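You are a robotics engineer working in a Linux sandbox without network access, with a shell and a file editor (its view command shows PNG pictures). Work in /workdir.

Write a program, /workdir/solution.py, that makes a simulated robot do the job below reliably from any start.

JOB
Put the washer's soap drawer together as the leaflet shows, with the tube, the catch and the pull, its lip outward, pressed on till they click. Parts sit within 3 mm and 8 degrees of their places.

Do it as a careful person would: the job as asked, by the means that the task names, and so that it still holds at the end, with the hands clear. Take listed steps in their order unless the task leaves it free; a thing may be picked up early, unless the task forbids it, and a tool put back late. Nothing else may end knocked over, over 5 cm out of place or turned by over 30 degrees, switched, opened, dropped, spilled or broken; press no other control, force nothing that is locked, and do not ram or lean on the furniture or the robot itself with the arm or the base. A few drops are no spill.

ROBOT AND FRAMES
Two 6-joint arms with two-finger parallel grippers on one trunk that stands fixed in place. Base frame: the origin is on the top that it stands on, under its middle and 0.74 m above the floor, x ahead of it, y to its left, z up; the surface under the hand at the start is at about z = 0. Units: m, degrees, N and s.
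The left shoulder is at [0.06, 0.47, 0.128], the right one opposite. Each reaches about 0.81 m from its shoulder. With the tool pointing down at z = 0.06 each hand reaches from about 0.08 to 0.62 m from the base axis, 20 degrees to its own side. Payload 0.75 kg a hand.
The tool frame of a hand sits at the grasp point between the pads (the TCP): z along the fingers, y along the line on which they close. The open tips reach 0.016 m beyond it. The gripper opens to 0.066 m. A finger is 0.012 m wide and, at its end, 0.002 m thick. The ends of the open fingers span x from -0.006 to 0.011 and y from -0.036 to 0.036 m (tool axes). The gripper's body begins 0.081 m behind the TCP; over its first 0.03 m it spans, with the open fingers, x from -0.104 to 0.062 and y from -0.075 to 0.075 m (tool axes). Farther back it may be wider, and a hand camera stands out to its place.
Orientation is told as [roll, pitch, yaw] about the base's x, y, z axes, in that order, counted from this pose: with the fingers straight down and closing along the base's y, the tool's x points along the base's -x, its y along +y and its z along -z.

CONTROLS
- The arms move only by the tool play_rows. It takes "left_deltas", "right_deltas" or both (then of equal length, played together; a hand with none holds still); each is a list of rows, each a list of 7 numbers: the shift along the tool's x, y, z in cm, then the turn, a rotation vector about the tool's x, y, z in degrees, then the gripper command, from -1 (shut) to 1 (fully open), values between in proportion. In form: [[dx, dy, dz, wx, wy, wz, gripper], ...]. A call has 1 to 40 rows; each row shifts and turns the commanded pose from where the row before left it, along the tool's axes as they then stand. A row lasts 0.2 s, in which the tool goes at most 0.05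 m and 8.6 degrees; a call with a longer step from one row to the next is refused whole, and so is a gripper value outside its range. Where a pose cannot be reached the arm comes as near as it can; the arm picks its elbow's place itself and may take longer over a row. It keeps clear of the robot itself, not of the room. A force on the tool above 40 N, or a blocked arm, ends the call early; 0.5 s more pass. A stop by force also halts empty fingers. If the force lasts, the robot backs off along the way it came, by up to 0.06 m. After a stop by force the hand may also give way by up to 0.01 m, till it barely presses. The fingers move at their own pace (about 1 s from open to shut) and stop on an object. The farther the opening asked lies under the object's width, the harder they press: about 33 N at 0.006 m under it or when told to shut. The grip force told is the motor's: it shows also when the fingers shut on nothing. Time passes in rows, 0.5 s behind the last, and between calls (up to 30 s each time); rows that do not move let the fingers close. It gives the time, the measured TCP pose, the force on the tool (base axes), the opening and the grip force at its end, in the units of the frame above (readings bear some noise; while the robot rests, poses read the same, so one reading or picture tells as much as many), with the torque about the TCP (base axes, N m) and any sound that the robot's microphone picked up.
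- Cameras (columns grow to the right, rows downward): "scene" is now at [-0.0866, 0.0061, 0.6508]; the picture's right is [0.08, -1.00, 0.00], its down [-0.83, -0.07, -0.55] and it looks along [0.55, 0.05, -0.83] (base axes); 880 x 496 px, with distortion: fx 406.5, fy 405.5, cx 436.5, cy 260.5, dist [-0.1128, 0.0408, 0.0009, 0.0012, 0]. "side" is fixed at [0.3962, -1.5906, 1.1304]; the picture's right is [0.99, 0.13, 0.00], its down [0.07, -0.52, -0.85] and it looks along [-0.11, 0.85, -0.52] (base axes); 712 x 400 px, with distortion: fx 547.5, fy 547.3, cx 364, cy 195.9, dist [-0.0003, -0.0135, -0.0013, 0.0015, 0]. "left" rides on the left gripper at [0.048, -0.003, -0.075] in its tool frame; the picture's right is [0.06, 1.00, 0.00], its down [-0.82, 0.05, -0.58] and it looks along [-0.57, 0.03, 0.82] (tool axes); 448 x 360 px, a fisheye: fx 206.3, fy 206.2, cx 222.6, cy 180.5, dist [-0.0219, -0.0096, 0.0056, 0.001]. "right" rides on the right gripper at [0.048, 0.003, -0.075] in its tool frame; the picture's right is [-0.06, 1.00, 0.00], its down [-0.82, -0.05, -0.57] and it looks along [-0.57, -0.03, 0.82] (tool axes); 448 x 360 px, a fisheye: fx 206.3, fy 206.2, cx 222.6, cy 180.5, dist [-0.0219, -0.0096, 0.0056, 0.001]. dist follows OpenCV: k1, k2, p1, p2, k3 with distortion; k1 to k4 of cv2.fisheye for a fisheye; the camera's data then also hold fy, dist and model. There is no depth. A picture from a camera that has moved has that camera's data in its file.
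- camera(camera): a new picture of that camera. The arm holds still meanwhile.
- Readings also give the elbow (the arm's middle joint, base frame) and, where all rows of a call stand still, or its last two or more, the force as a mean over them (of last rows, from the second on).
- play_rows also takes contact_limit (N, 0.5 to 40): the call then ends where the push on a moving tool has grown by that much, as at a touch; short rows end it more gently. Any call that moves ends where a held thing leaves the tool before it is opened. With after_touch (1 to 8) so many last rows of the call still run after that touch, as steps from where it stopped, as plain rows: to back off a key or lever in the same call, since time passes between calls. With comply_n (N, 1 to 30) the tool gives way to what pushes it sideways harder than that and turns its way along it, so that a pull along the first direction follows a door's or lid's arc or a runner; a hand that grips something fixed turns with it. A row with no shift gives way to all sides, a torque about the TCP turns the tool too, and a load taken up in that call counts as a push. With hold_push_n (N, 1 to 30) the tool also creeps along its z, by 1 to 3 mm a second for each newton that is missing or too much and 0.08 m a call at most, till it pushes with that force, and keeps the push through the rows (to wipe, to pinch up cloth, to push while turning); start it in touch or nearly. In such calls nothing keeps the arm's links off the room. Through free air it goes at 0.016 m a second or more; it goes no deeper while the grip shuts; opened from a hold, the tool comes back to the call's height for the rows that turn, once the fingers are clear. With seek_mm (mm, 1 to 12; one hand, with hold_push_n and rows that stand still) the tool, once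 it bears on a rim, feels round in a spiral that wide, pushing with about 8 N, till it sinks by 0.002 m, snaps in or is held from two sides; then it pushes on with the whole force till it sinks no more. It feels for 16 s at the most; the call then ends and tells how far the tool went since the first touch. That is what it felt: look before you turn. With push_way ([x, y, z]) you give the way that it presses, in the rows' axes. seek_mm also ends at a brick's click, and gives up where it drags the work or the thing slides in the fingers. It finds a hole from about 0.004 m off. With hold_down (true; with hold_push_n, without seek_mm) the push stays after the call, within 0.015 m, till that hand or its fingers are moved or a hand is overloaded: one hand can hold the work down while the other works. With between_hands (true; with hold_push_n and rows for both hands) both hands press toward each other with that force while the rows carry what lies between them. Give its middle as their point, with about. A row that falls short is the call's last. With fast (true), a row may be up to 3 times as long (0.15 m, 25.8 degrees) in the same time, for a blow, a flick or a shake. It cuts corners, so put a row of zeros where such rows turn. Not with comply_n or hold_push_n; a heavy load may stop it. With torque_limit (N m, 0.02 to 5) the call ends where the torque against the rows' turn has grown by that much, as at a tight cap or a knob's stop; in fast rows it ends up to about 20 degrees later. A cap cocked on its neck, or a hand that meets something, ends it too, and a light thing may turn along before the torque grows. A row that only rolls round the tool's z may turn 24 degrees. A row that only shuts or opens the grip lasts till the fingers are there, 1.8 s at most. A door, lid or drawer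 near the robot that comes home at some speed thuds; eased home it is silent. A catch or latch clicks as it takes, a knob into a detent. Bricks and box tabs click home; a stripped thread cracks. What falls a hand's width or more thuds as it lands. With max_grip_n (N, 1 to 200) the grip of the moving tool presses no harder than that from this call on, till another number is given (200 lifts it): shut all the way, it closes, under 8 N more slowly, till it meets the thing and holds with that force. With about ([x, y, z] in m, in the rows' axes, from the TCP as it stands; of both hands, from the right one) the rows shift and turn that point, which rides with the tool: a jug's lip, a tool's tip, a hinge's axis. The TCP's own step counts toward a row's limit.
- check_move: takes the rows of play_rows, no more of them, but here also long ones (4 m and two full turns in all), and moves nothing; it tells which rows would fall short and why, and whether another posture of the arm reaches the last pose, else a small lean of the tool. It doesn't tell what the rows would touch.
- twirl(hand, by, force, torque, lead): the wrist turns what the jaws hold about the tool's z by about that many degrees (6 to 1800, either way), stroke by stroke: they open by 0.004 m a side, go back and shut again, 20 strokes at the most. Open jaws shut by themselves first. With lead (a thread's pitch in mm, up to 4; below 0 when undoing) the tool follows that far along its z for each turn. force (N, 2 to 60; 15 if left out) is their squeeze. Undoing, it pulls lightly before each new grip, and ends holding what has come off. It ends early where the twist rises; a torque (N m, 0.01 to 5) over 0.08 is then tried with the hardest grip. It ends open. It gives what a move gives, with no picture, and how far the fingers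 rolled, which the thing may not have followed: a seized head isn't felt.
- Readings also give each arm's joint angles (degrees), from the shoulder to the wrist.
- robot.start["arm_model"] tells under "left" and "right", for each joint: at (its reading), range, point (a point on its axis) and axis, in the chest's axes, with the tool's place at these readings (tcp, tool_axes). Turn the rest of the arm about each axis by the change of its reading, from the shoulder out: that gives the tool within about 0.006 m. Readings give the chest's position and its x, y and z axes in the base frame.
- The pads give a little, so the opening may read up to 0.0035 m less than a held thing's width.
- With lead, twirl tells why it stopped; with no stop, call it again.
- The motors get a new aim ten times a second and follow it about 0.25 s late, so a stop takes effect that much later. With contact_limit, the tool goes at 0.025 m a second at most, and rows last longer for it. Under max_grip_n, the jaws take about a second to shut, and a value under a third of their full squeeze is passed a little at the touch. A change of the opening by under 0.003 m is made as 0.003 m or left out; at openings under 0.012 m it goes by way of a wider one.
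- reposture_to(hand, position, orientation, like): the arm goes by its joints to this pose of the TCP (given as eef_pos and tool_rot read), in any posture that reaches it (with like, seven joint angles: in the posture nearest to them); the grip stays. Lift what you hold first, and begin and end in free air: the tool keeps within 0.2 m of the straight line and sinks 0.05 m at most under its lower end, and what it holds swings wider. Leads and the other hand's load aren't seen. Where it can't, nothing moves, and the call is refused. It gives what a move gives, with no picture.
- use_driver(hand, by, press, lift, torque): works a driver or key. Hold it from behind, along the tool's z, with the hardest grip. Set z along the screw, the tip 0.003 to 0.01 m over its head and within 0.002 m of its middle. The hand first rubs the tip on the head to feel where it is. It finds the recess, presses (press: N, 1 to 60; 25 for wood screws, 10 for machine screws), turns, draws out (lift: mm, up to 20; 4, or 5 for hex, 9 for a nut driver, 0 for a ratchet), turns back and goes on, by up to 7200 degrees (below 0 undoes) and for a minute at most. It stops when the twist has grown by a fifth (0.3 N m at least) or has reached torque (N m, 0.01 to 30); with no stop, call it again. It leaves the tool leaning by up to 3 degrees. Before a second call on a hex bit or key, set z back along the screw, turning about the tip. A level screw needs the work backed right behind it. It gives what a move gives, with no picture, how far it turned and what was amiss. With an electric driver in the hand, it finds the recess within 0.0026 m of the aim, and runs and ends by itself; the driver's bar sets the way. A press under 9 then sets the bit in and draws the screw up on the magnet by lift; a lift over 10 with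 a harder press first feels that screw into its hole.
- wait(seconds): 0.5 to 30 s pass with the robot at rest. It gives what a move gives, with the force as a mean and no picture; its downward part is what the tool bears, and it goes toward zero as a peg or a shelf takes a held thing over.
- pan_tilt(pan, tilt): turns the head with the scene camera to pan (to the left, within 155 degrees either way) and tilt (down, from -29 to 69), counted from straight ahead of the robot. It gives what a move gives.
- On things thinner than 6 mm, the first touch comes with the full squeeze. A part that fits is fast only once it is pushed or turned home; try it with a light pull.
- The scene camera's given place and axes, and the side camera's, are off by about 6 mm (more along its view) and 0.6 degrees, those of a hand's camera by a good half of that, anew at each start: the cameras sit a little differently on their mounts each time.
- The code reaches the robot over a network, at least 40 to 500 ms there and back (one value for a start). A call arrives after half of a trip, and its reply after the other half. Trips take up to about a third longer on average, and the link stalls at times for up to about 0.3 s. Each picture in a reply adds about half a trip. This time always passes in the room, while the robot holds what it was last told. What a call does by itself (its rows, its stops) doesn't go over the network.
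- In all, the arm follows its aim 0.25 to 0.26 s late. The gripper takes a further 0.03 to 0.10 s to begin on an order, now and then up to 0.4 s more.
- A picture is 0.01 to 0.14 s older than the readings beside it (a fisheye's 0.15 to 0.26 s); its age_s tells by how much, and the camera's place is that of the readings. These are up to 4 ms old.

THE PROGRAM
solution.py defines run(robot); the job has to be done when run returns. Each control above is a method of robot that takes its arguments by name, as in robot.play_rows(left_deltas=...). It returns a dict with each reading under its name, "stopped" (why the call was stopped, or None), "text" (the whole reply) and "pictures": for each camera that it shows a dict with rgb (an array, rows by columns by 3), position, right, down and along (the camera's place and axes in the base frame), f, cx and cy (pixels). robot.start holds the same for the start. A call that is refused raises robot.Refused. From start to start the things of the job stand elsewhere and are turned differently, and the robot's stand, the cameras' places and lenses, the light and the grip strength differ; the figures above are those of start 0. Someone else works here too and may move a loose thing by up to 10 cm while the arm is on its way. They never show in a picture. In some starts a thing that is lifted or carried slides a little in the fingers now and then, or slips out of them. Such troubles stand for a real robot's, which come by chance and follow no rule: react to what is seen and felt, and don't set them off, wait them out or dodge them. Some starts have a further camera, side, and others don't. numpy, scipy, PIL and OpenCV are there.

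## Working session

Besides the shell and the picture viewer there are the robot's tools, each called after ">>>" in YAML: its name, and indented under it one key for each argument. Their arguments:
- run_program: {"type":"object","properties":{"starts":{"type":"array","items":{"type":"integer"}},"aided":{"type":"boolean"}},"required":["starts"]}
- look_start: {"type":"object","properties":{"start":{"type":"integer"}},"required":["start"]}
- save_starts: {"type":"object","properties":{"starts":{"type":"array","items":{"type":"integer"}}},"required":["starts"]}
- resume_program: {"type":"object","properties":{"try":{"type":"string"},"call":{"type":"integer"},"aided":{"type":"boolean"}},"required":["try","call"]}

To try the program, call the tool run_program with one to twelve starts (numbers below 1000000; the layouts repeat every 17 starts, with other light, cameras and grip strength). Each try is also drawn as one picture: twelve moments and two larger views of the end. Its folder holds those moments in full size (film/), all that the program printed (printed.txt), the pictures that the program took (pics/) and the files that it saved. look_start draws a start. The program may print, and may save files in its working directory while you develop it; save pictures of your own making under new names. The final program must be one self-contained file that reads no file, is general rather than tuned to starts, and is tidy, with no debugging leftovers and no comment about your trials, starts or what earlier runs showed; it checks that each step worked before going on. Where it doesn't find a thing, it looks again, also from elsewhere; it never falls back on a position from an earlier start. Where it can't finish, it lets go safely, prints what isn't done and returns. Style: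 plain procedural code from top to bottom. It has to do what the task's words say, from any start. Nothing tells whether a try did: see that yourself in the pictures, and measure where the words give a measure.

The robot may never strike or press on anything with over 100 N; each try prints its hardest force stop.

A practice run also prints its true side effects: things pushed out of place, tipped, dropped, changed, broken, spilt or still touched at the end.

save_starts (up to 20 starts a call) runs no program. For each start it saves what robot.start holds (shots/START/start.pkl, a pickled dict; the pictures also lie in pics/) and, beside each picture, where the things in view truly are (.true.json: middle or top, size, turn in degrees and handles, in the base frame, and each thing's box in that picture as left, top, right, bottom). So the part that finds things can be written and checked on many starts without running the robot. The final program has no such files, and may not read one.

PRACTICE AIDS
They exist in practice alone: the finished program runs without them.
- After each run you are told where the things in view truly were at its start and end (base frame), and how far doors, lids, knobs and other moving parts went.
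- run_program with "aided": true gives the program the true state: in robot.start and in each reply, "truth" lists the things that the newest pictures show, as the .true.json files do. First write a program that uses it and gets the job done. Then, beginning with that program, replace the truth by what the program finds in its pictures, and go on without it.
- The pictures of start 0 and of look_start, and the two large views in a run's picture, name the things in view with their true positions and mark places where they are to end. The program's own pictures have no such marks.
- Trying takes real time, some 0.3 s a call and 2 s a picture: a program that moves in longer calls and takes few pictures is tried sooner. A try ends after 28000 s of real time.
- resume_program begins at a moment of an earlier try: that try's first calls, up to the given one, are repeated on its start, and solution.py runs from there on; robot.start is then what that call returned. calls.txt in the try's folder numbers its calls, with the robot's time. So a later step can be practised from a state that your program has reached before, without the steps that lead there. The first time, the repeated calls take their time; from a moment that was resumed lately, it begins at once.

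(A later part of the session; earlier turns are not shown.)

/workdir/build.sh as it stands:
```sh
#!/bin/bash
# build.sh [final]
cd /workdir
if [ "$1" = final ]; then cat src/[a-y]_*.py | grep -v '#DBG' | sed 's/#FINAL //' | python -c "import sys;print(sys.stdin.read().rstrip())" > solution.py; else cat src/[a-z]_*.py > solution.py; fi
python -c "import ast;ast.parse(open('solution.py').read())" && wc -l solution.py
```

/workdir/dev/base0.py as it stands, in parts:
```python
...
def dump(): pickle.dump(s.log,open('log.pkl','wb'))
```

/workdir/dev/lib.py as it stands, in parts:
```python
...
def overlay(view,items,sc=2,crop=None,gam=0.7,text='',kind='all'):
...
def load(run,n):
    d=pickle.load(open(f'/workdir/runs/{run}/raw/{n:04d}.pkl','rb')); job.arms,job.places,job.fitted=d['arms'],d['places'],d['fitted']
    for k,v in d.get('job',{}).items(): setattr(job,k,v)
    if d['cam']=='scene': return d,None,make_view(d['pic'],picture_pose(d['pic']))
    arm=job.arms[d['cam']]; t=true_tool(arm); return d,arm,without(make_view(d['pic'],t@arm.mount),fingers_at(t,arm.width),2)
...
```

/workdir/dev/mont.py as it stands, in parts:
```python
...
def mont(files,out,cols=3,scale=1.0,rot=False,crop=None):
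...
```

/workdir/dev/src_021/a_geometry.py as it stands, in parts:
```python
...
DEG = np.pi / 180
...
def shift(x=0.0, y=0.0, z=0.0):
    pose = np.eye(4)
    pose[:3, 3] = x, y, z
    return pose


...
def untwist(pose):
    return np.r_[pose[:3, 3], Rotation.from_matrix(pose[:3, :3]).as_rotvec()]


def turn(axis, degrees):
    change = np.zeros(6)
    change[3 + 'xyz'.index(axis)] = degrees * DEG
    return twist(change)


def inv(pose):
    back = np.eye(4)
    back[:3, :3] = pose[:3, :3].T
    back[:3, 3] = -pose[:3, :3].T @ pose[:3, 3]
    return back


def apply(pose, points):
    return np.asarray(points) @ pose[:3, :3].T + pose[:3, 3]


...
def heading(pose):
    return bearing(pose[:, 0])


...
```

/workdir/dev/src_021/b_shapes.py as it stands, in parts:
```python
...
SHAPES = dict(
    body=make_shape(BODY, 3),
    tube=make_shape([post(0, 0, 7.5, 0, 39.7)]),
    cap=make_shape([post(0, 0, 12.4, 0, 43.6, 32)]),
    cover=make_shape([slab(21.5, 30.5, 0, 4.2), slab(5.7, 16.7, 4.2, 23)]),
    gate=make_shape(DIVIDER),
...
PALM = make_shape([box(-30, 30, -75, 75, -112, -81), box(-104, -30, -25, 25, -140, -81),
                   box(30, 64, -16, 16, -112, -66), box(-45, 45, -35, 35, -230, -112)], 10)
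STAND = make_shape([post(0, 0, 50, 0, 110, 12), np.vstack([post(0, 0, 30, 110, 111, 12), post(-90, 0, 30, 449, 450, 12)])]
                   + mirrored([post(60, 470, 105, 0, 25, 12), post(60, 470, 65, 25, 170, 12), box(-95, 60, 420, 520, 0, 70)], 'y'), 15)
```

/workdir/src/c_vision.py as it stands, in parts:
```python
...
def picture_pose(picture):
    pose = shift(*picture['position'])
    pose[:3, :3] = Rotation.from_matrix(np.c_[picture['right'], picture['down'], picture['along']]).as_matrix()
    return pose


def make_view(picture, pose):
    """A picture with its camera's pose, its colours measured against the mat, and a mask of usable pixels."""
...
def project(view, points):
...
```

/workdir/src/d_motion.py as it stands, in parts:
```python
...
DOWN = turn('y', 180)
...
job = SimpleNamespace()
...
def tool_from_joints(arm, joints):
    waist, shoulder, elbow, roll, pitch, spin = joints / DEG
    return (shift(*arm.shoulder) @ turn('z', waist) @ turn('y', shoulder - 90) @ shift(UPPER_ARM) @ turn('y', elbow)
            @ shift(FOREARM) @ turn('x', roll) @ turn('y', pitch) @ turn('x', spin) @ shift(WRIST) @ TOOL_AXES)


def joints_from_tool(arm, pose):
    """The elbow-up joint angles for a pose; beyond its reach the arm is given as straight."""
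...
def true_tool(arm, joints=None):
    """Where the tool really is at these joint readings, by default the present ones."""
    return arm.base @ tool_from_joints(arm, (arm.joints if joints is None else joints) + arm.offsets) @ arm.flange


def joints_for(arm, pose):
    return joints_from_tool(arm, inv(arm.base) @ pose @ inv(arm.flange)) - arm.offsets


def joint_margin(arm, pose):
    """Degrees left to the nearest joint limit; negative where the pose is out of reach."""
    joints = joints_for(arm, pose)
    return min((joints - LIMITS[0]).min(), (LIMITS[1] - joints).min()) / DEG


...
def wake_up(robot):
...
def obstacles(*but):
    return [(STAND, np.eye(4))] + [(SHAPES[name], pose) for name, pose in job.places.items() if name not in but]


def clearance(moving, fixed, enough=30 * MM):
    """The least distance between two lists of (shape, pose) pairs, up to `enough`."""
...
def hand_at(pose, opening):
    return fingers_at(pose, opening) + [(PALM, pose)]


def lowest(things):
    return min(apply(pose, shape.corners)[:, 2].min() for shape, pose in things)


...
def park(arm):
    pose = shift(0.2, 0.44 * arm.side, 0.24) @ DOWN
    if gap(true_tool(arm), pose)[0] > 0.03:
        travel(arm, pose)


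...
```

View /workdir/pics/m.png

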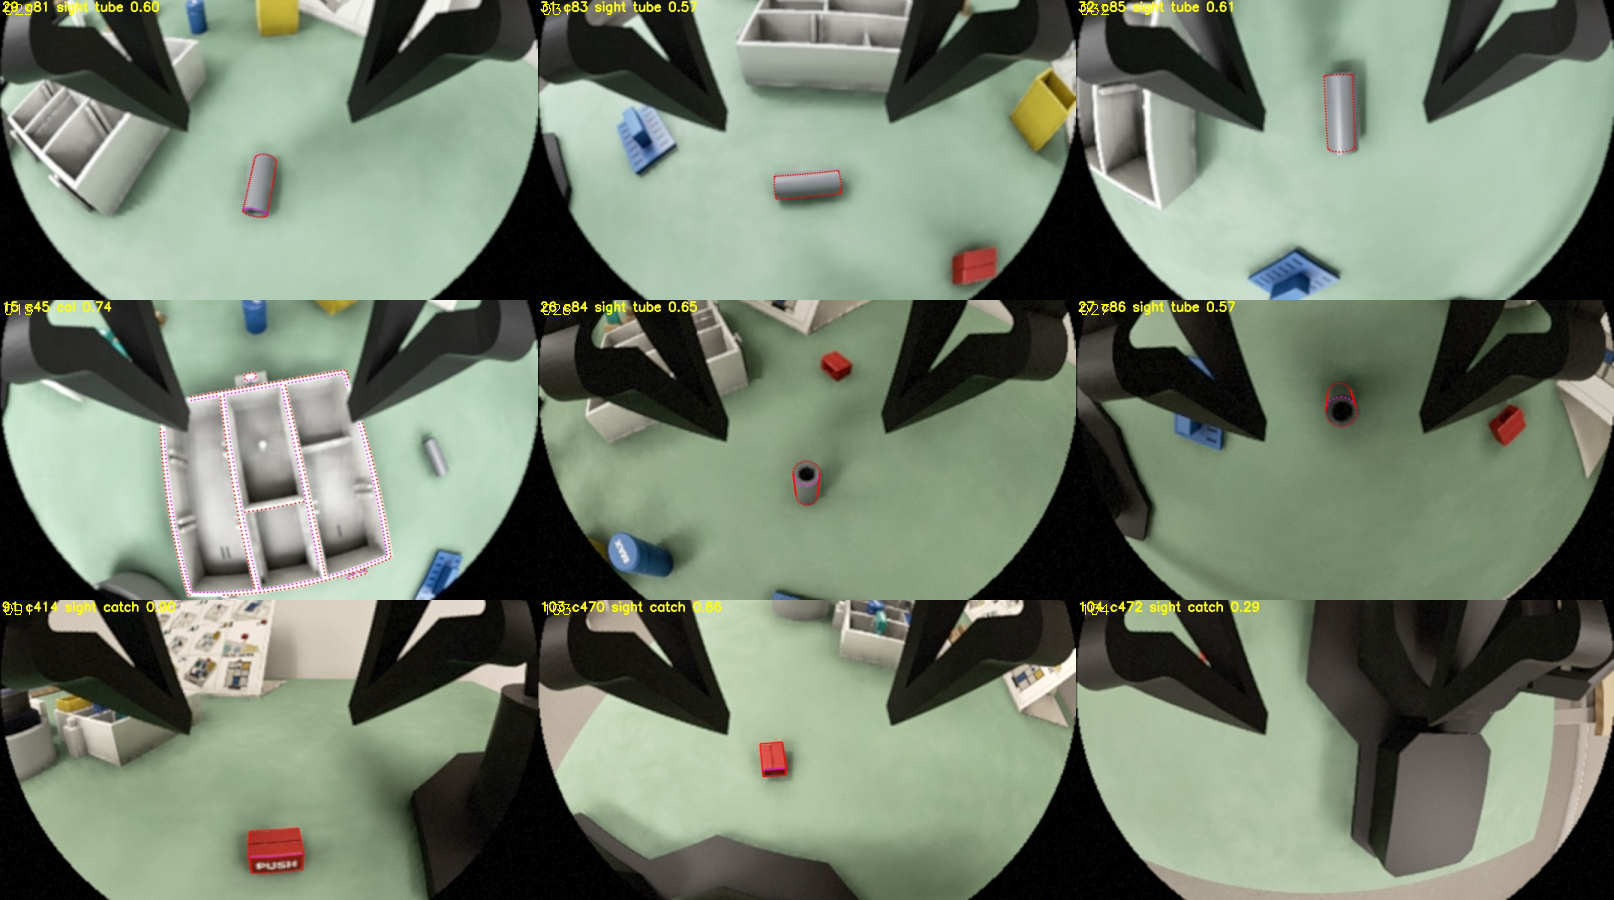

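```bash
cd /workdir; ls runs/024_start56 | head -20; sed -n '/^\[468/,/^\[473/p' runs/024_start56/notes.txt | cut -c1-200; sed -n '469,473p' runs/024_start56/calls.txt | cut -c1-400; cat > dev/t.py <<'E'
exec(open('/workdir/dev/lib.py').read())
d,arm,v=load('024_start56',472)
print(arm.joints/DEG, arm.reading[:3,3], arm.command[:3,3], joints_from_tool(arm,arm.command)/DEG)
print(true_tool(arm), job.places['catch'])
d,arm,v=load('024_start59',86)
print(arm.joints/DEG, true_tool(arm), job.places['tube'], job.places['body'][:3,3], heading(job.places['body']))
for n in job.places: print(n, job.places[n][:3,3])
E
python dev/t.py
```

```text
calls.txt
ck
film
film.png
notes.txt
pics
printed.txt
raw
shown
solution.py
[468 830s] locate catch [-3.55  1.92 -0.05] [  22.77 -287.83    7.25] 111.02 [0.69 0.98] 1.00
[468 830s] locate catch [-3.55  1.91 -0.05] [  22.76 -287.84    7.25] 111.06 [0.69 0.98] 1.00
[468 830s] shown 101 sight catch 0.87
[468 830s] locate catch [ 7.57  6.09 -7.29] [  33.88 -283.66    0.01] 111.30 [0.35 0.7 ] 0.49
[468 830s] locate catch [ 6.22  3.5  -7.29] [  32.53 -286.26    0.01] 122.94 [0.37 0.79] 0.60
[468 830s] shown 102 sight catch 0.59
[468 830s] CHECKPOINT 468 catch
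[468 830s] MOVE catch right 1.69 [ 0.07 -0.18  0.  ] [ 61.83  16.97 129.51  31.84  69.02  19.81] [112.46  30.38 112.49 -36.97  76.32 145.52]
[468 830s] travel right [  34.71 -283.21   93.23] room 26.03 20.00 0 6
[470 862s] locate catch [ 0.22  0.31 -0.05] [  22.98 -287.53    7.2 ] 110.70 [0.68 0.98] 1.00
[470 862s] locate catch [ 0.21  0.3  -0.05] [  22.97 -287.54    7.2 ] 110.75 [0.68 0.98] 1.00
[470 862s] shown 103 sight catch 0.86
[470 862s] travel right [  44.33 -279.47   48.46] room 18.36 16.36 0 18
[472 868s] locate catch [-8.89 -3.1  -1.02] [  14.1  -290.63    6.17] 111.28 [0.11 0.57 0.   0.  ] 0.77
[472 868s] locate catch [-8.92 -9.44 -0.02] [  14.06 -296.97    7.17] 111.60 [-0.01  0.39  0.    0.  ] 0.44
[472 868s] shown 104 sight catch 0.29
[472 868s] SETBACK the catch is not where it was
[472 868s] CHECKPOINT 472 catch
[474 871s] travel right [ 200. -440.  240.] room 18.25 15.35 0 13
[477 876s] scan body 0.00
[477 876s] scan holder 0.88
[477 876s] scan front 0.97
[477 876s] scan catch 0.44
[477 876s] scan pull 0.92
[477 876s] shown 105 survey
[479 884s] scan body 0.27
[479 884s] shown 106 survey
[481 886s] scan body 0.29
[481 886s] shown 107 survey
[481 886s] travel right [ 200. -440.  240.] room 30.00 20.00 0 6
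[482 888s] travel left [312.52 331.07 183.32] room 30.00 20.00 0 7
[484 891s] scan body 0.00
[484 891s] shown 108 survey
[484 891s] travel right [ 200. -440.  240.] room 30.00 20.00 0 5
[485 893s] travel left [328.35 127.09 183.32] room 30.00 20.00 0 9
[487 896s] scan body 0.00
[487 896s] shown 109 survey
[487 896s] travel right [ 200. -440.  240.] room 30.00 20.00 0 4
[488 898s] travel left [129.36 215.73 183.32] room 30.00 20.00 0 9
[490 901s] scan body 0.14
[490 901s] shown 110 survey
[490 901s] travel left [200. 440. 240.] room 30.00 20.00 0 15
[491 905s] travel right [ 312.55 -330.3   184.26] room 30.00 20.00 0 6
[493 907s] scan body 0.00
[493 907s] shown 111 survey
[493 907s] travel right [ 328.07 -126.37  184.26] room 30.00 20.00 0 9
[495 910s] scan body 0.00
[495 910s] shown 112 survey
[495 910s] travel right [ 128.82 -215.18  184.26] room 30.00 20.00 0 11
[497 914s] scan body 0.00
[497 914s] shown 113 survey
[497 914s] AFTER TRUE [-246.87  127.34] z[0.0, 0.015] tilt 90 yaw -160.0 body [0.154, -0.038] 92.0
[497 914s] travel right [  39.36 -293.07   92.95] room 23.04 20.00 0 9
[499 917s] locate catch [-3.77  2.26 -0.05] [  22.71 -287.91    7.25] 111.41 [0.72 0.97] 1.00
[499 917s] locate catch [-3.77  2.26 -0.05] [  22.71 -287.91    7.25] 111.39 [0.72 0.97] 1.00
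[499 917s] shown 114 sight catch 0.87
[499 917s] locate catch [ 6.18  3.46 -7.29] [  32.67 -286.71    0.01] 123.10 [0.36 0.85] 0.67
[499 917s] locate catch [ 6.17  3.52 -7.29] [  32.65 -286.65    0.01] 123.23 [0.37 0.85] 0.67
[499 917s] shown 115 sight catch 0.62
[499 917s] CHECKPOINT 499 catch
[499 917s] MOVE catch right 1.69 [ 0.07 -0.18  0.  ] [ 61.98  17.04 129.4   31.71  69.11  19.72] [112.46  30.39 112.49 -36.96  76.33 145.52]
[499 917s] travel right [  34.63 -283.21   93.23] room 28.41 20.00 0 6
[501 950s] locate catch [ 0.59  0.22 -0.06] [  23.3  -287.69    7.19] 111.49 [0.69 0.98] 1.00
[501 950s] locate catch [ 0.58  0.24 -0.05] [  23.29 -287.68    7.19] 111.42 [0.69 0.98] 1.00
[501 950s] shown 116 sight catch 0.87
[501 950s] travel right [  44.53 -279.34   48.46] room 18.35 16.35 0 18
[503 955s] locate catch [-7.02 -7.62 -0.41] [  16.27 -295.3     6.79] 110.81 [-0.01  0.48  0.    0.  ] 0.55
[503 955s] locate catch [-9.15 -8.57  0.19] [  14.14 -296.24    7.39] 110.70 [-0.01  0.43  0.    0.  ] 0.61
[503 955s] shown 117 sight catch 0.21
[503 955s] SETBACK the catch is not where it was
[503 955s] CHECKPOINT 503 catch
[505 958s] travel right [ 200. -440.  240.] room 18.71 15.62 0 13
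[508 963s] scan body 0.00
[508 963s] scan holder 0.89
[508 963s] scan front 0.97
[508 963s] scan catch 0.22
[508 963s] scan pull 0.93
[508 963s] shown 118 survey
[510 971s] scan body 0.26
[510 971s] scan catch 0.00
[510 971s] shown 119 survey
[512 973s] scan body 0.29
[512 973s] scan catch 0.26
[512 973s] shown 120 survey
[512 973s] travel right [ 200. -440.  240.] room 30.00 20.00 0 5
[513 976s] travel left [312.52 331.07 183.32] room 30.00 20.00 0 7
[515 978s] scan body 0.00
[515 978s] scan catch 0.00
[515 978s] shown 121 survey
[515 978s] travel right [ 200. -440.  240.] room 30.00 20.00 0 4
[516 980s] travel left [328.35 127.09 183.32] room 30.00 20.00 0 9
[518 983s] scan body 0.00
[518 983s] scan catch 0.00
[518 983s] shown 122 survey
[518 983s] travel right [ 200. -440.  240.] room 30.00 20.00 0 4
[519 985s] travel left [129.36 215.73 183.32] room 30.00 20.00 0 9
[521 988s] scan body 0.14
[521 988s] scan catch 0.06
[521 988s] shown 123 survey
[521 988s] travel left [200. 440. 240.] room 30.00 20.00 0 14
[522 992s] travel right [ 312.55 -330.3   184.26] room 30.00 20.00 0 6
[524 994s] scan body 0.00
[524 994s] scan catch 0.00
[524 994s] shown 124 survey
[524 994s] travel right [ 328.07 -126.37  184.26] room 30.00 20.00 0 9
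[526 998s] scan body 0.00
[526 998s] scan catch 0.00
[526 998s] shown 125 survey
[526 998s] travel right [ 128.82 -215.18  184.26] room 30.00 20.00 0 11
[528 1001s] scan body 0.00
[528 1001s] scan catch 0.00
[528 1001s] shown 126 survey
[528 1001s] AFTER TRUE [-246.87  127.34] z[0.0, 0.015] tilt 90 yaw -160.0 body [0.154, -0.038] 92.0
[528 1001s] travel right [  36.49 -291.03   92.85] room 24.92 20.00 0 9
[530 1004s] locate catch [-0.49 -0.25  0.07] [  22.81 -287.93    7.27] 111.46 [0.7  0.97] 1.00
[530 1004s] locate catch [-0.49 -0.24  0.08] [  22.81 -287.92    7.27] 111.46 [0.7  0.97] 1.00
[530 1004s] shown 127 sight catch 0.87
[530 1004s] locate catch [11.31  2.01 -7.21] [  34.6  -285.67   -0.02] 111.51 [0.34 0.72] 0.56
[530 1004s] locate catch [ 9.21  0.78 -7.19] [  32.5 -286.9    0. ] 121.75 [0.34 0.83] 0.60
[530 1004s] shown 128 sight catch 0.59
[530 1004s] CHECKPOINT 530 catch
[530 1004s] MOVE catch right 1.69 [ 0.07 -0.18  0.  ] [ 61.98  17.06 129.37  31.68  69.14  19.69] [112.46  30.38 112.49 -36.97  76.32 145.52]
[530 1004s] travel right [  34.72 -283.21   93.25] room 30.00 20.00 0 6
[532 1037s] locate catch [ 0.09  0.13 -0.04] [  22.89 -287.8     7.23] 111.79 [0.69 0.97] 1.00
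[532 1037s] locate catch [ 0.1   0.12 -0.04] [  22.91 -287.81    7.23] 111.81 [0.69 0.97] 1.00
[532 1037s] shown 129 sight catch 0.87
[532 1037s] travel right [  44.08 -279.33   48.48] room 18.35 16.35 0 18
[534 1042s] locate catch [-6.99 -7.82 -0.22] [  15.91 -295.62    7.01] 111.76 [-0.02  0.44  0.    0.  ] 0.42
[534 1042s] locate catch [ -5.18 -12.42  -0.13] [  17.71 -300.22    7.1 ] 111.84 [-0.02  0.35  0.    0.03] 0.33
[534 1042s] shown 130 sight catch 0.17
[534 1042s] SETBACK the catch is not where it was
[534 1042s] CHECKPOINT 534 catch
[536 1046s] travel right [ 200. -440.  240.] room 18.68 15.79 0 13
[539 1051s] scan body 0.00
[539 1051s] scan holder 0.89
[539 1051s] scan front 0.97
[539 1051s] scan catch 0.04
[539 1051s] scan pull 0.91
[539 1051s] shown 131 survey
[541 1058s] scan body 0.00
[541 1058s] scan catch 0.00
[541 1058s] shown 132 survey
[543 1061s] scan body 0.29
[543 1061s] scan catch 0.04
[543 1061s] shown 133 survey
[543 1061s] travel right [ 200. -440.  240.] room 30.00 20.00 0 5
[544 1063s] travel left [312.52 331.07 183.32] room 30.00 20.00 0 8
[546 1066s] scan body 0.00
[546 1066s] scan catch 0.00
[546 1066s] shown 134 survey
[546 1066s] travel right [ 200. -440.  240.] room 30.00 20.00 0 5
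[547 1068s] travel left [328.35 127.09 183.32] room 30.00 20.00 0 9
[549 1071s] scan body 0.00
[549 1071s] scan catch 0.00
[549 1071s] shown 135 survey
[549 1071s] travel right [ 200. -440.  240.] room 30.00 20.00 0 4
[550 1073s] travel left [129.36 215.73 183.32] room 30.00 20.00 0 9
[552 1076s] scan body 0.00
[552 1076s] scan catch -0.16
[552 1076s] shown 136 survey
[552 1076s] travel left [200. 440. 240.] room 30.00 20.00 0 14
[553 1080s] travel right [ 312.55 -330.3   184.26] room 30.00 20.00 0 6
[555 1082s] scan body 0.00
[555 1082s] scan catch 0.00
[555 1082s] shown 137 survey
[555 1082s] travel right [ 328.07 -126.37  184.26] room 30.00 20.00 0 9
[557 1085s] scan body 0.00
[557 1085s] scan catch 0.00
[557 1085s] shown 138 survey
[557 1085s] travel right [ 128.82 -215.18  184.26] room 30.00 20.00 0 11
[559 1089s] scan body 0.00
[559 1089s] scan catch 0.00
[559 1089s] shown 139 survey
[559 1089s] AFTER TRUE [-246.87  127.34] z[0.0, 0.015] tilt 90 yaw -160.0 body [0.154, -0.038] 92.0
[559 1089s] travel right [  36.08 -291.08   92.88] room 24.87 20.00 0 9
[561 1092s] locate catch [-0.3  -0.06  0.03] [  22.59 -287.86    7.26] 111.13 [0.71 0.97] 1.00
[561 1092s] locate catch [-0.3  -0.05  0.03] [  22.59 -287.85    7.26] 111.08 [0.71 0.97] 1.00
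[561 1092s] shown 140 sight catch 0.87
[561 1092s] locate catch [11.6   2.01 -7.24] [  34.49 -285.79   -0.01] 111.65 [0.34 0.73] 0.59
[561 1092s] locate catch [ 9.52  1.22 -7.23] [  32.42 -286.58   -0.  ] 122.33 [0.35 0.85] 0.64
[561 1092s] shown 141 sight catch 0.61
[561 1092s] CHECKPOINT 561 catch
[561 1092s] MOVE catch right 1.69 [ 0.07 -0.18  0.  ] [ 61.89  16.97 129.5   31.83  69.03  19.81] [112.46  30.38 112.49 -36.97  76.32 145.52]
[561 1092s] travel right [  34.53 -283.21   93.24] room 30.00 20.00 0 6
[563 1125s] locate catch [ 0.5  -0.04 -0.06] [  23.09 -287.89    7.2 ] 111.55 [0.71 0.98] 0.99
[563 1125s] locate catch [ 0.51 -0.05 -0.05] [  23.1 -287.9    7.2] 111.56 [0.7  0.98] 0.99
[563 1125s] shown 142 sight catch 0.87
[563 1125s] travel right [  44.31 -279.51   48.47] room 18.36 16.36 0 18
[565 1130s] locate catch [-7.39 -6.71 -0.36] [  15.7  -294.61    6.84] 110.79 [-0.01  0.47  0.    0.  ] 0.46
[565 1130s] locate catch [ -5.43 -11.87  -0.33] [  17.66 -299.77    6.87] 111.03 [-0.02  0.36  0.    0.02] 0.33
[565 1130s] shown 143 sight catch 0.18
[565 1130s] SETBACK the catch is not where it was
[565 1130s] CHECKPOINT 565 catch
[567 1133s] travel right [ 200. -440.  240.] room 18.72 15.82 0 13
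[570 1138s] scan body 0.00
[570 1138s] scan holder 0.89
[570 1138s] scan front 0.97
[570 1138s] scan catch -0.19
[570 1138s] scan pull 0.91
[570 1138s] shown 144 survey
[572 1148s] scan body 0.27
[572 1148s] scan catch 0.00
[572 1148s] shown 145 survey
[574 1150s] scan body 0.29
[574 1150s] scan catch -0.20
[574 1150s] shown 146 survey
[574 1150s] travel right [ 200. -440.  240.] room 30.00 20.00 0 5
[575 1153s] travel left [312.52 331.07 183.32] room 30.00 20.00 0 7
[577 1155s] scan body 0.00
[577 1155s] scan catch 0.00
[577 1155s] shown 147 survey
[577 1155s] travel right [ 200. -440.  240.] room 30.00 20.00 0 4
[578 1157s] travel left [328.35 127.09 183.32] room 30.00 20.00 0 9
[580 1160s] scan body 0.00
[580 1160s] scan catch 0.00
[580 1160s] shown 148 survey
[580 1160s] travel right [ 200. -440.  240.] room 30.00 20.00 0 4
[581 1162s] travel left [129.36 215.73 183.32] room 30.00 20.00 0 9
[583 1165s] scan body 0.14
[583 1165s] scan catch -0.37
[583 1165s] shown 149 survey
[583 1165s] travel left [200. 440. 240.] room 30.00 20.00 0 15
[584 1169s] travel right [ 312.55 -330.3   184.26] room 30.00 20.00 0 6
[586 1172s] scan body 0.00
[586 1172s] scan catch 0.00
[586 1172s] shown 150 survey
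[586 1172s] travel right [ 328.07 -126.37  184.26] room 30.00 20.00 0 9
[588 1175s] scan body 0.00
[588 1175s] scan catch 0.00
[588 1175s] shown 151 survey
[588 1175s] travel right [ 128.82 -215.18  184.26] room 30.00 20.00 0 11
[590 1179s] scan body 0.07
[590 1179s] scan catch 0.00
[590 1179s] shown 152 survey
[590 1179s] AFTER TRUE [-246.87  127.34] z[0.0, 0.015] tilt 90 yaw -160.0 body [0.154, -0.038] 92.0
[590 1179s] travel right [  36.29 -291.22   92.86] room 24.74 20.00 0 9
[592 1182s] locate catch [-0.16 -0.5   0.07] [  22.93 -288.39    7.27] 111.61 [0.69 0.97] 1.00
[592 1182s] locate catch [-0.17 -0.5   0.07] [  22.92 -288.39    7.27] 111.56 [0.69 0.97] 1.00
[592 1182s] shown 153 sight catch 0.86
[592 1182s] locate catch [11.68  1.78 -7.21] [  34.77 -286.12   -0.01] 111.47 [0.35 0.73] 0.61
[592 1182s] locate catch [ 9.79  1.1  -7.2 ] [  32.88 -286.8    -0.  ] 123.13 [0.36 0.86] 0.68
[592 1182s] shown 154 sight catch 0.63
[592 1182s] CHECKPOINT 592 catch
[592 1182s] MOVE catch right 1.69 [ 0.07 -0.18  0.  ] [ 61.97  17.05 129.39  31.58  69.17  19.61] [112.46  30.38 112.5  -36.97  76.32 145.52]
[592 1182s] travel right [  34.84 -283.65   93.24] room 30.00 20.00 0 6
[594 1215s] locate catch [ 0.08  0.41 -0.06] [  23.01 -287.98    7.21] 111.30 [0.69 0.98] 1.00
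[594 1215s] locate catch [ 0.07  0.41 -0.05] [  23.   -287.98    7.21] 111.29 [0.69 0.98] 1.00
[594 1215s] shown 155 sight catch 0.87
[594 1215s] travel right [  44.27 -279.7    48.47] room 18.35 16.35 0 18
[596 1220s] locate catch [-6.94 -7.6  -0.19] [  16.07 -295.58    7.01] 111.04 [-0.01  0.46  0.    0.  ] 0.43
[596 1220s] locate catch [-9.12 -8.56  0.3 ] [  13.88 -296.54    7.51] 110.97 [-0.01  0.43  0.    0.  ] 0.62
[596 1220s] shown 156 sight catch 0.21
[596 1220s] SETBACK the catch is not where it was
[598 1223s] travel right [ 200. -440.  240.] room 18.60 15.87 0 13
[601 1228s] FINAL tube TRUE [ 0.15 37.66] z[0.004, 0.044] tilt 0 yaw -83.0 body [0.154, -0.038] 92.0
[601 1228s] FINAL cap TRUE [-0.88 36.7 ] z[0.012, 0.056] tilt 0 yaw 27.0 body [0.154, -0.038] 92.0
[601 1228s] FINAL cover TRUE [ -0.71 -44.36] z[0.035, 0.059] tilt 0 yaw -180.0 body [0.154, -0.038] 92.0
[601 1228s] FINAL gate TRUE [-49.99  34.41] z[0.004, 0.06] tilt 0 yaw -180.0 body [0.154, -0.038] 92.0
[601 1228s] FINAL divider TRUE [ 49.13 -21.08] z[0.004, 0.06] tilt 0 yaw -180.0 body [0.154, -0.038] 92.0
[601 1228s] FINAL cup TRUE [49.65 50.95] z[0.004, 0.058] tilt 0 yaw -89.0 body [0.154, -0.038] 92.0
[601 1228s] FINAL catch TRUE [-246.87  127.34] z[0.0, 0.015] tilt 90 yaw -160.0 body [0.154, -0.038] 92.0
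[601 1228s] FINAL front TRUE [187.2   93.17] z[0.0, 0.063] tilt 0 yaw -177.0 body [0.154, -0.038] 92.0
[601 1228s] FINAL pull TRUE [309.77 -93.22] z[0.0, 0.014] tilt 0 yaw -209.0 body [0.154, -0.038] 92.0
469 862.5 s play_rows
470 862.7 s camera
471 867.8 s play_rows
472 867.9 s camera
473 868.9 s play_rows
[ 71.34 -29.05 140.01  26.72  91.39  60.32] [-0.   -0.38  0.12] [ 0.   -0.46 -0.07] [ 33.36  38.98 163.29  38.18  19.81   1.91]
[[-0.88 -0.12 -0.46 -0.01]
 [-0.02  0.98 -0.2  -0.37]
 [ 0.48 -0.17 -0.86  0.12]
 [ 0.    0.    0.    1.  ]] [[-0.35 -0.    0.94  0.02]
 [ 0.94 -0.    0.35 -0.29]
 [ 0.    1.    0.    0.01]
 [ 0.    0.    0.    1.  ]]
[ 74.98  30.08  97.81 -36.68  85.74 -38.81] [[ 0.43 -0.79  0.44  0.24]
 [-0.56 -0.61 -0.56 -0.21]
 [ 0.71 -0.   -0.71  0.07]
 [ 0.    0.    0.    1.  ]] [[-0.79 -0.61 -0.    0.25]
 [-0.61  0.79 -0.   -0.22]
 [ 0.   -0.   -1.    0.04]
 [ 0.    0.    0.    1.  ]] [ 0.26 -0.01 -0.  ] 66.40310391195575
leaflet [0.42 0.1  0.  ]
body [ 0.26 -0.01 -0.  ]
holder [ 0.27  0.19 -0.  ]
gate [0.25 0.18 0.  ]
divider [0.3 0.2 0. ]
front [0.17 0.26 0.  ]
cup [ 0.07 -0.14  0.  ]
cover [ 0.17 -0.28 -0.  ]
cap [ 0.13 -0.18 -0.  ]
catch [ 0.37 -0.17 -0.  ]
pull [0.03 0.13 0.  ]
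tube [ 0.25 -0.22  0.04]
```

```bash
cd /workdir; ls runs/024_start59/pics | sed -n '1,400p' | grep -E "^0(8[6-9]|9[0-2])"; cat > dev/t.py <<'E'
exec(open('/workdir/dev/lib.py').read())
d,arm,v=load('024_start59',86)
T=true_tool(arm)
for dz in (0,-0.012,-0.02,-0.032):
    P=shift(z=dz)@T
    print(dz,'low',lowest(hand_at(P,0.03)), lowest([(PALM,P)]),{n:round(clearance(hand_at(P,0.03),[(SHAPES[n],p)],0.1)*1000) for n,p in job.places.items()})
E
python dev/t.py; grep -E "^\[(8[6-9]|9[0-9]|10[0-9]) " runs/024_start59/notes.txt | cut -c1-180 | grep -v "stops so far: 1, the hardest at 45 N'\]"
```

```text
087_right.json
087_right.png
090_right.json
090_right.png
0 low 0.050329624377866616 0.050329624377866616 {'leaflet': 100, 'body': 21, 'holder': 100, 'gate': 100, 'divider': 100, 'front': 100, 'cup': 32, 'cover': 50, 'cap': 26, 'catch': 76, 'pull': 100, 'tube': 12}
-0.012 low 0.03832962437786662 0.03832962437786662 {'leaflet': 100, 'body': 18, 'holder': 100, 'gate': 100, 'divider': 100, 'front': 100, 'cup': 32, 'cover': 45, 'cap': 25, 'catch': 76, 'pull': 100, 'tube': 6}
-0.02 low 0.03032962437786661 0.03032962437786661 {'leaflet': 100, 'body': 16, 'holder': 100, 'gate': 100, 'divider': 100, 'front': 100, 'cup': 32, 'cover': 43, 'cap': 22, 'catch': 76, 'pull': 100, 'tube': 6}
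-0.032 low 0.018329624377866612 0.018329624377866612 {'leaflet': 100, 'body': 11, 'holder': 100, 'gate': 100, 'divider': 100, 'front': 100, 'cup': 32, 'cover': 37, 'cap': 17, 'catch': 76, 'pull': 100, 'tube': 6}
[86 179s] locate tube [ 0.53  0.41 -0.74] [ 250.3  -222.32   38.91] -151.41 [0.77 0.52 0.54 0.41] 0.60
[86 179s] locate tube [ 0.47  0.37 -0.78] [ 250.24 -222.36   38.87] -151.54 [0.76 0.51 0.52 0.41] 0.61
[86 179s] shown 27 sight tube 0.57
[88 183s] run up [ 0.02  0.69  0.21  0.77 -0.94  0.4 ]
[89 185s] run up [-0.24  1.49  0.82  1.63 -2.17  0.53]
[90 186s] REPLY play_rows ['stops so far: 1, the hardest at 45 N', 'stopped in row 2 (right hand): the force on the tool passed its limit at 45 N (the readings are from after the s
[90 186s] SETBACK stopped in row 2 (right hand): the force on the tool passed its limit at 45 N (the readings are from after the stop); the commanded pose is now the measured one
[90 186s] CHECKPOINT 90 tube
[92 189s] travel right [ 200. -440.  240.] room 16.84 9.24 0 22
[95 195s] scan body 0.97
[95 195s] body fits [0.9  0.94]
[95 195s] scan holder 0.58
[95 195s] scan front 0.97
[95 195s] scan cup 0.69
[95 195s] scan cover 0.95
[95 195s] scan cap 0.86
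[95 195s] scan catch 0.73
[95 195s] scan pull 0.86
[95 195s] scan tube 0.56
[95 195s] shown 28 survey
[95 195s] AFTER TRUE [-200.25  -73.83] z[0.0, 0.041] tilt 178 yaw 62.0 body [0.259, -0.006] 67.0
[95 195s] travel right [ 244.79 -226.    101.23] room 30.00 20.00 0 11
[97 204s] locate tube [-12.36 -11.66   7.51] [ 234.86 -230.91    7.5 ] 123.16 [0.29 0.41] 0.56
[97 204s] locate tube [-11.72 -12.54   7.5 ] [ 235.5  -231.78    7.5 ] 124.94 [0.28 0.41] 0.58
[97 204s] shown 29 sight tube 0.40
[97 204s] locate tube [ 2.78 -3.96 -0.03] [ 250.   -223.21   -0.03] 8.03 [0.58 0.6 ] 0.78
[97 204s] locate tube [ 2.78 -3.96 -0.03] [ 250.   -223.21   -0.03] 8.03 [0.58 0.6 ] 0.78
[97 204s] shown 30 sight tube 0.63
[97 204s] CHECKPOINT 97 tube
[97 204s] travel right [ 279.63 -188.19   31.49] room 15.49 13.49 0 5
[99 206s] END tube 0.88 0.91 TRUE [-200.25  -73.83] z[0.0, 0.041] tilt 178 yaw 62.0 body [0.259, -0.006] 67.0
[99 206s] VERDICT tube 1.00
[99 206s] CHECKPOINT 99 tube
[99 206s] MOVE tube right 1.23 [ 0.23 -0.21  0.01] [30.15 34.99 99.14 32.74 80.96 35.27] [ 77.15  31.93 106.39 -43.6   72.76 141.87]
[99 206s] travel right [ 251.06 -222.75  101.49] room 20.32 8.16 0 5
[101 209s] locate tube [ 1.5 -1.2 -0. ] [ 250.55 -223.4    39.67] 178.19 [0.57 0.63] 0.81
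[101 209s] locate tube [ 1.51 -1.19 -0.  ] [ 250.56 -223.4    39.67] 178.20 [0.57 0.63] 0.81
[101 209s] shown 31 sight tube 0.64
[101 209s] travel right [ 261.46 -230.19   64.87] room 23.32 20.00 0.10 22
[103 215s] locate tube [-0.3  -0.37  1.08] [ 250.25 -223.77   40.76] 179.04 [0.59 0.63 0.48 0.65] 0.89
[103 215s] locate tube [-0.31 -0.33  1.05] [ 250.25 -223.72   40.72] 178.89 [0.59 0.63 0.48 0.65] 0.89
[103 215s] shown 32 sight tube 0.65
[105 219s] run up [ 0.2  -0.56 -0.27 -0.07  0.04  0.3 ]
[106 221s] run up [-0.14 -0.01 -0.02  0.06  0.09 -0.08]
```

```bash
cd /workdir; ls runs/024_start59/film; cat runs/024_start59/film/*.json 2>/dev/null | head -c 300; python - <<'E'
import json,pickle,numpy as np
E
cat > dev/t.py <<'E'
exec(open('/workdir/dev/lib.py').read())
import os
ims=[]
for s in (0,1,2,3):
    d=pickle.load(open(f'/workdir/shots/{s}/start.pkl','rb'))
    class R: start=d
    wake_up(R)
    for cam in ('scene',):
        if cam not in d['pictures']: continue
        p=d['pictures'][cam]; v=make_view(p,picture_pose(p))
        im=overlay(v,[(PALM,a.reading) for a in job.arms.values()],sc=2,gam=0.45)
        for a in job.arms.values():
            u=project(v,apply(a.reading,[0,0,-0.08]))*2
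            x,y=int(u[0]),int(u[1])
            if 0<x<im.shape[1] and 0<y<im.shape[0]: ims.append(im[max(0,y-220):y+220,max(0,x-260):x+260].copy())
mont(ims[:6],'/workdir/pics/m.png',3,1)
E
python dev/t.py
```

```text
00_0s.png
01_41s.png
02_93s.png
03_134s.png
04_194s.png
05_298s.png
06_414s.png
07_632s.png
08_744s.png
09_881s.png
10_1098s.png
11_1174s.png
```

View /workdir/pics/m.png

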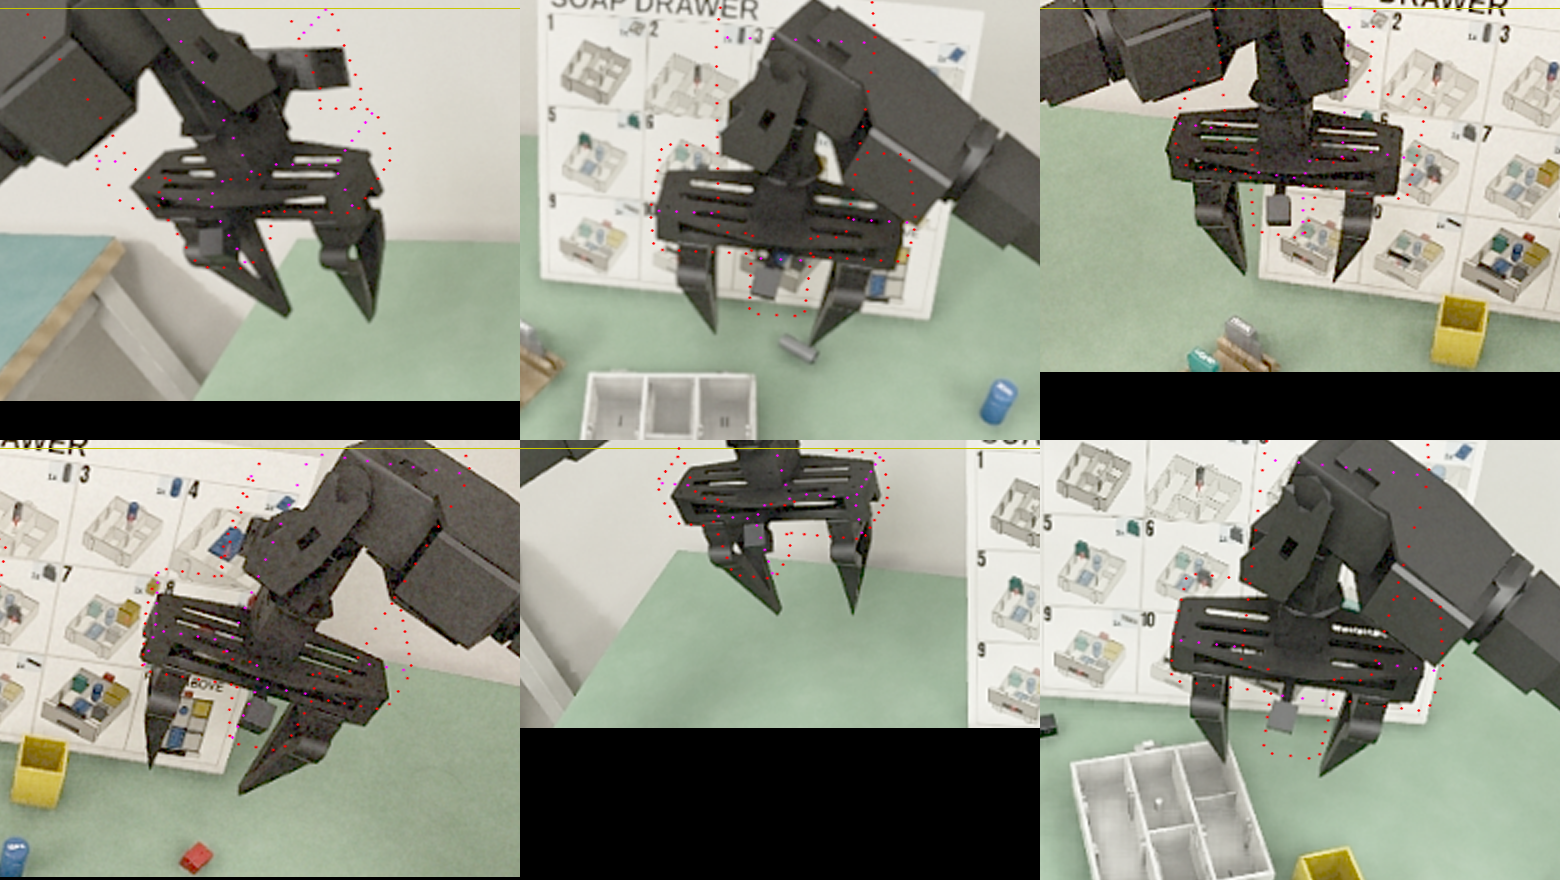

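```bash
cd /workdir; cat > dev/t.py <<'E'
exec(open('/workdir/dev/lib.py').read())
import collections
S=[]
for f in glob.glob('/workdir/runs/024*/raw/*.pkl'):
    if '56' in f or '51' in f: continue
    if hash(f)%3: continue
    d=pickle.load(open(f,'rb'))
    for a in d['arms'].values(): S.append(a.sag/DEG)
S=np.array(S); print('sag',np.percentile(S,[0,1,50,99,100],axis=0))
R=[]
for f in glob.glob('/workdir/runs/024*/notes.txt'):
    if '56' in f: continue
    for m in re.finditer(r'run up \[(.*)\]',open(f).read()): R.append([float(x) for x in m[1].split()])
R=np.array(R); print('runup err',np.percentile(R,[0,0.2,1,50,99,99.8,100],axis=0))
for f in sorted(glob.glob('/workdir/runs/024*/notes.txt')):
    t=open(f).read(); zs=[]
    for m in re.finditer(r'locate (\w+) \[([^\]]*)\] \[([^\]]*)\] \S+ \[(\S+ +\S+ +\S+ +\S+ *)\].*\n.*locate \w+ \[([^\]]*)\] \[([^\]]*)\].*\n',t):
        zs.append(f"{m[1][:3]} {float(m[2].split()[2]):.1f}/{float(m[5].split()[2]):.1f}")
    print(f[-17:-10],' '.join(zs))
    last={}
    for m in re.finditer(r'calibration (\w+) \[([^\]]*)\] \[([^\]]*)\]',t): last[m[1]]=(np.array(m[2].split(),float)[[8,14]],max(map(float,m[3].split())))
    print('     ',last, re.findall(r'mount (\w+) \[([^\]]*)\]',t)[-1:])
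d,arm,v=load('024_start56',414)
T=true_tool(arm); print(arm.joints/DEG, clearance(hand_at(T,0.066),[(STAND,np.eye(4))],0.2))
E
python dev/t.py
```

```text
sag [[-1.47 -1.53 -1.38 -1.61 -1.44 -1.53]
 [-1.37 -1.05 -1.14 -1.07 -1.14 -1.51]
 [-0.04  0.08 -0.11  0.03  0.04 -0.09]
 [ 1.37  0.92  0.94  0.77  1.22  1.57]
 [ 1.81  0.98  1.55  1.1   1.44  2.1 ]]
runup err [[-0.4  -1.02 -1.1  -1.85 -2.17 -3.08]
 [-0.37 -0.96 -0.88 -0.86 -0.97 -0.97]
 [-0.28 -0.77 -0.78 -0.68 -0.66 -0.69]
 [ 0.02 -0.1   0.01  0.   -0.01  0.02]
 [ 0.36  0.41  0.75  0.65  0.64  0.63]
 [ 0.5   0.7   0.91  1.29  0.94  0.92]
 [ 0.57  1.49  1.03  3.18  1.08  1.97]]
start51 tub 1.2/0.2 tub 1.2/2.1 tub -0.5/2.1 tub -0.4/-0.4
      {'left': (array([-2.11,  1.58]), 6.37), 'right': (array([-0.89, -0.04]), 3.38)} [('right', ' 2.01 -3.47 -1.87  0.25 -0.02 -0.27')]
start53 tub -1.5/-1.5 tub 1.1/1.1 cap 0.0/0.0 cov 1.4/1.4 gat -1.0/-1.0 div 0.1/0.1 cup 0.3/0.3 cat 1.3/1.0 cat 0.8/0.8 fro -1.1/-1.1 pul 2.3/2.3
      {'left': (array([-0.39, -1.92]), 5.99), 'right': (array([-0.78,  2.95]), 4.79)} [('right', '-0.73  0.44  0.94  0.19  0.05  0.  ')]
start55 tub -4.7/-1.1 tub -1.7/-1.9 tub -2.3/-2.4 tub -0.1/1.1 tub 3.6/-3.2 cap 0.9/0.9 cov 2.8/2.8 gat -0.1/-0.1 div 0.5/0.5 cup 0.9/0.9 cat 2.8/2.9 cat 2.2/2.2 fro -0.4/-0.4 fro 0.4/0.4 pul 0.1/0.1
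      {'left': (array([-0.88, -0.53]), 4.29), 'right': (array([-2.29,  2.69]), 6.14)} [('right', '-0.02 -0.18 -0.16 -0.08  0.02 -0.06')]
start56 tub 0.7/0.7 tub 1.0/1.0 tub 0.5/0.4 tub 1.6/-0.5 cap 0.5/0.5 cov -0.6/-0.6 gat -1.6/-1.6 div -0.1/-0.1 cup -1.6/-1.6 cat -0.4/-0.4 cat -1.0/-0.0 cat -0.4/0.2 cat -0.2/-0.1 cat -0.4/-0.3 cat -0.2/0.3
      {'left': (array([-0.66, -0.46]), 3.49), 'right': (array([-1.62,  0.7 ]), 2.64)} [('right', '-1.74  0.26  1.94 -0.12  0.21 -0.25')]
start57 tub -0.4/0.4 tub -0.0/1.7 tub 0.5/0.4 tub 0.4/-1.2 cap 0.5/0.6 cov 0.8/0.8 gat -0.1/-0.1 div -0.6/-0.6 cup -0.3/-0.3 cat 1.3/1.3 cat 0.2/0.2 fro 0.9/0.9 pul 1.5/1.5
      {'left': (array([-1.69,  2.65]), 3.48), 'right': (array([-1.95,  0.54]), 5.85)} [('right', ' 5.49 -4.89 -5.01  0.05 -0.06 -0.09')]
start58 tub 0.4/0.4 tub -0.2/-0.3 tub 0.5/0.4 tub 1.4/1.4 cap -1.3/-1.4 cov 0.2/0.2 gat -1.6/-1.6 div -0.6/-0.6 cup -1.0/-1.0 cat -0.4/-0.4 cat -1.6/-1.6 cat 1.4/1.4 cat -0.4/-0.4 cat -1.1/-1.1 cat -0.0/-0.0 cat -0.8/-0.8 fro 0.1/0.1 pul -0.2/-0.2
      {'left': (array([-1.04,  0.42]), 3.54), 'right': (array([-0.17, -1.33]), 2.89)} [('right', '-4.83 -1.09 -1.77 -0.02 -0.09  0.09')]
start59 tub -1.5/-0.8 tub -0.7/-0.8 tub 1.1/1.1 tub -1.2/-1.2 tub -0.4/-0.4 cap -1.6/-1.6 cov -0.6/-0.6 gat -0.2/-0.2 div 0.1/0.1 cup 0.1/0.1 cat -3.5/-3.5 cat -1.5/-1.5 cat -1.9/-1.9 cat -2.0/-2.0 fro -0.0/-0.0 pul 0.7/0.7
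      {'left': (array([-0.77,  1.08]), 3.54), 'right': (array([-0.28, -0.83]), 4.2)} [('right', '-1.88 -1.2  -2.21  0.3  -0.26 -0.16')]
start60 tub 1.6/1.6 tub 0.6/0.0 cap 0.9/0.9 cov 2.4/2.4 gat -0.5/-0.5 div -2.3/-2.3 cup -0.4/-0.4 cat 2.5/2.5 cat -0.5/-0.5 cat 1.6/1.6 cat 0.9/0.9 fro -2.1/-2.1 pul 0.3/0.3
      {'left': (array([-0.32, -0.94]), 3.09), 'right': (array([-0.67,  1.54]), 2.48)} [('right', ' 3.87  1.29 -2.36 -0.01 -0.04 -0.21')]
start61 tub 0.3/3.0 tub 1.0/1.1 tub 0.3/0.4 tub 1.2/1.2 cap -0.5/-0.5 cov 0.8/0.8 gat -1.1/-1.1 div -1.4/-1.5 cup -0.5/-0.5 cat 1.7/1.5 cat 0.1/0.1 cat -0.3/-0.2 fro -1.4/-1.4 pul -0.5/-0.3
      {'left': (array([-1.28,  2.11]), 4.16), 'right': (array([-0.61,  0.2 ]), 4.53)} [('right', '-6.05 -0.71  0.43 -0.06 -0.25  0.  ')]
start62 tub -0.3/1.7 tub 0.7/0.7 cap 2.1/2.1 cov 2.3/2.3 gat -1.6/-1.6 div -0.6/-0.6 cup 1.6/1.6 cat 3.4/3.4 cat 1.5/1.5 cat 0.6/0.6 fro 0.9/0.9 pul -0.1/-0.1
      {'left': (array([-0.02,  0.3 ]), 1.98), 'right': (array([-1.18,  0.68]), 6.36)} [('right', '-5.28  1.78 -0.82  0.01 -0.24 -0.11')]
start63 tub 1.1/-1.3 tub 0.4/0.4 tub 1.3/1.3 tub -2.6/0.6 tub -0.0/-0.0 cap -0.9/-0.9 cov -0.0/-0.0
      {'left': (array([-1.45,  1.53]), 5.18), 'right': (array([-1.47, -0.85]), 4.26)} [('right', '-2.16  0.56  3.84 -0.18 -0.05 -0.23')]
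start64 tub -0.9/-0.7 tub 0.5/0.5 tub 2.4/2.3 tub 1.6/1.6 cap 0.0/0.0 cov 1.2/1.2 gat 0.9/0.9 div 0.9/0.9 cup -0.4/-0.4 cat 0.6/0.7 cat 1.0/1.0 cat 0.0/0.0 fro 0.3/0.3 pul 1.4/1.4
      {'left': (array([-0.56,  1.25]), 3.2), 'right': (array([-1.13,  1.21]), 4.16)} [('right', '-3.38  0.72 -1.62  0.21  0.06 -0.16')]
[139.21  -5.23 137.37 -34.9   79.44 135.56] 0.040293516933713226
```

```bash
cd /workdir; cp -r src dev/src_024; cat > dev/mode.py <<'E'
def run(robot):
    import re
    wake_up(robot)
    for arm in job.arms.values(): park(arm)
    rng = np.random.default_rng(0); out = []
    arm = job.arms['right']
    while len(out) < 500:
        r, a = rng.uniform(0.13, 0.28), rng.uniform(-10, 150) * DEG
        pos = arm.shoulder * [1, 1, 0] + [r * np.cos(a), r * np.sin(a), rng.uniform(0.01, 0.1)]
        if len(out) % 4 == 0: pos = np.array([rng.uniform(-0.02, 0.16), rng.uniform(-0.18, 0.1), rng.uniform(0.01, 0.1)])
        pose = shift(*pos) @ turn('z', rng.uniform(0, 360)) @ turn('y', rng.uniform(-50, 50)) @ DOWN
        if joint_margin(arm, pose) < 4 or clearance(hand_at(pose, 0.066), obstacles()) < 0.003: continue
        goal = joints_for(arm, pose); mid = goal.copy(); mid[1:5] = np.array([20, 70, 0, 90]) * DEG
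        path = [arm.joints + (mid - arm.joints) * s for s in np.linspace(0.1, 1, 10)] + [mid + (goal - mid) * s for s in np.linspace(0.04, 1, 25)]
        rows, cur = [], arm.command
        for j in path:
            p = tool_from_joints(arm, j); c = untwist(inv(cur) @ p); cur = p
            rows.append([*(c[:3] * 100).tolist(), *(c[3:] / DEG).tolist(), 1.0])
        try: t = robot.r.check_move(right_deltas=rows)['text']
        except Exception as e: t = 'ERR ' + str(e)
        out.append((np.array(path), t))
    pickle.dump(out, open('checks.pkl', 'wb'))
E
./build.sh
```

```text
1858 solution.py
```

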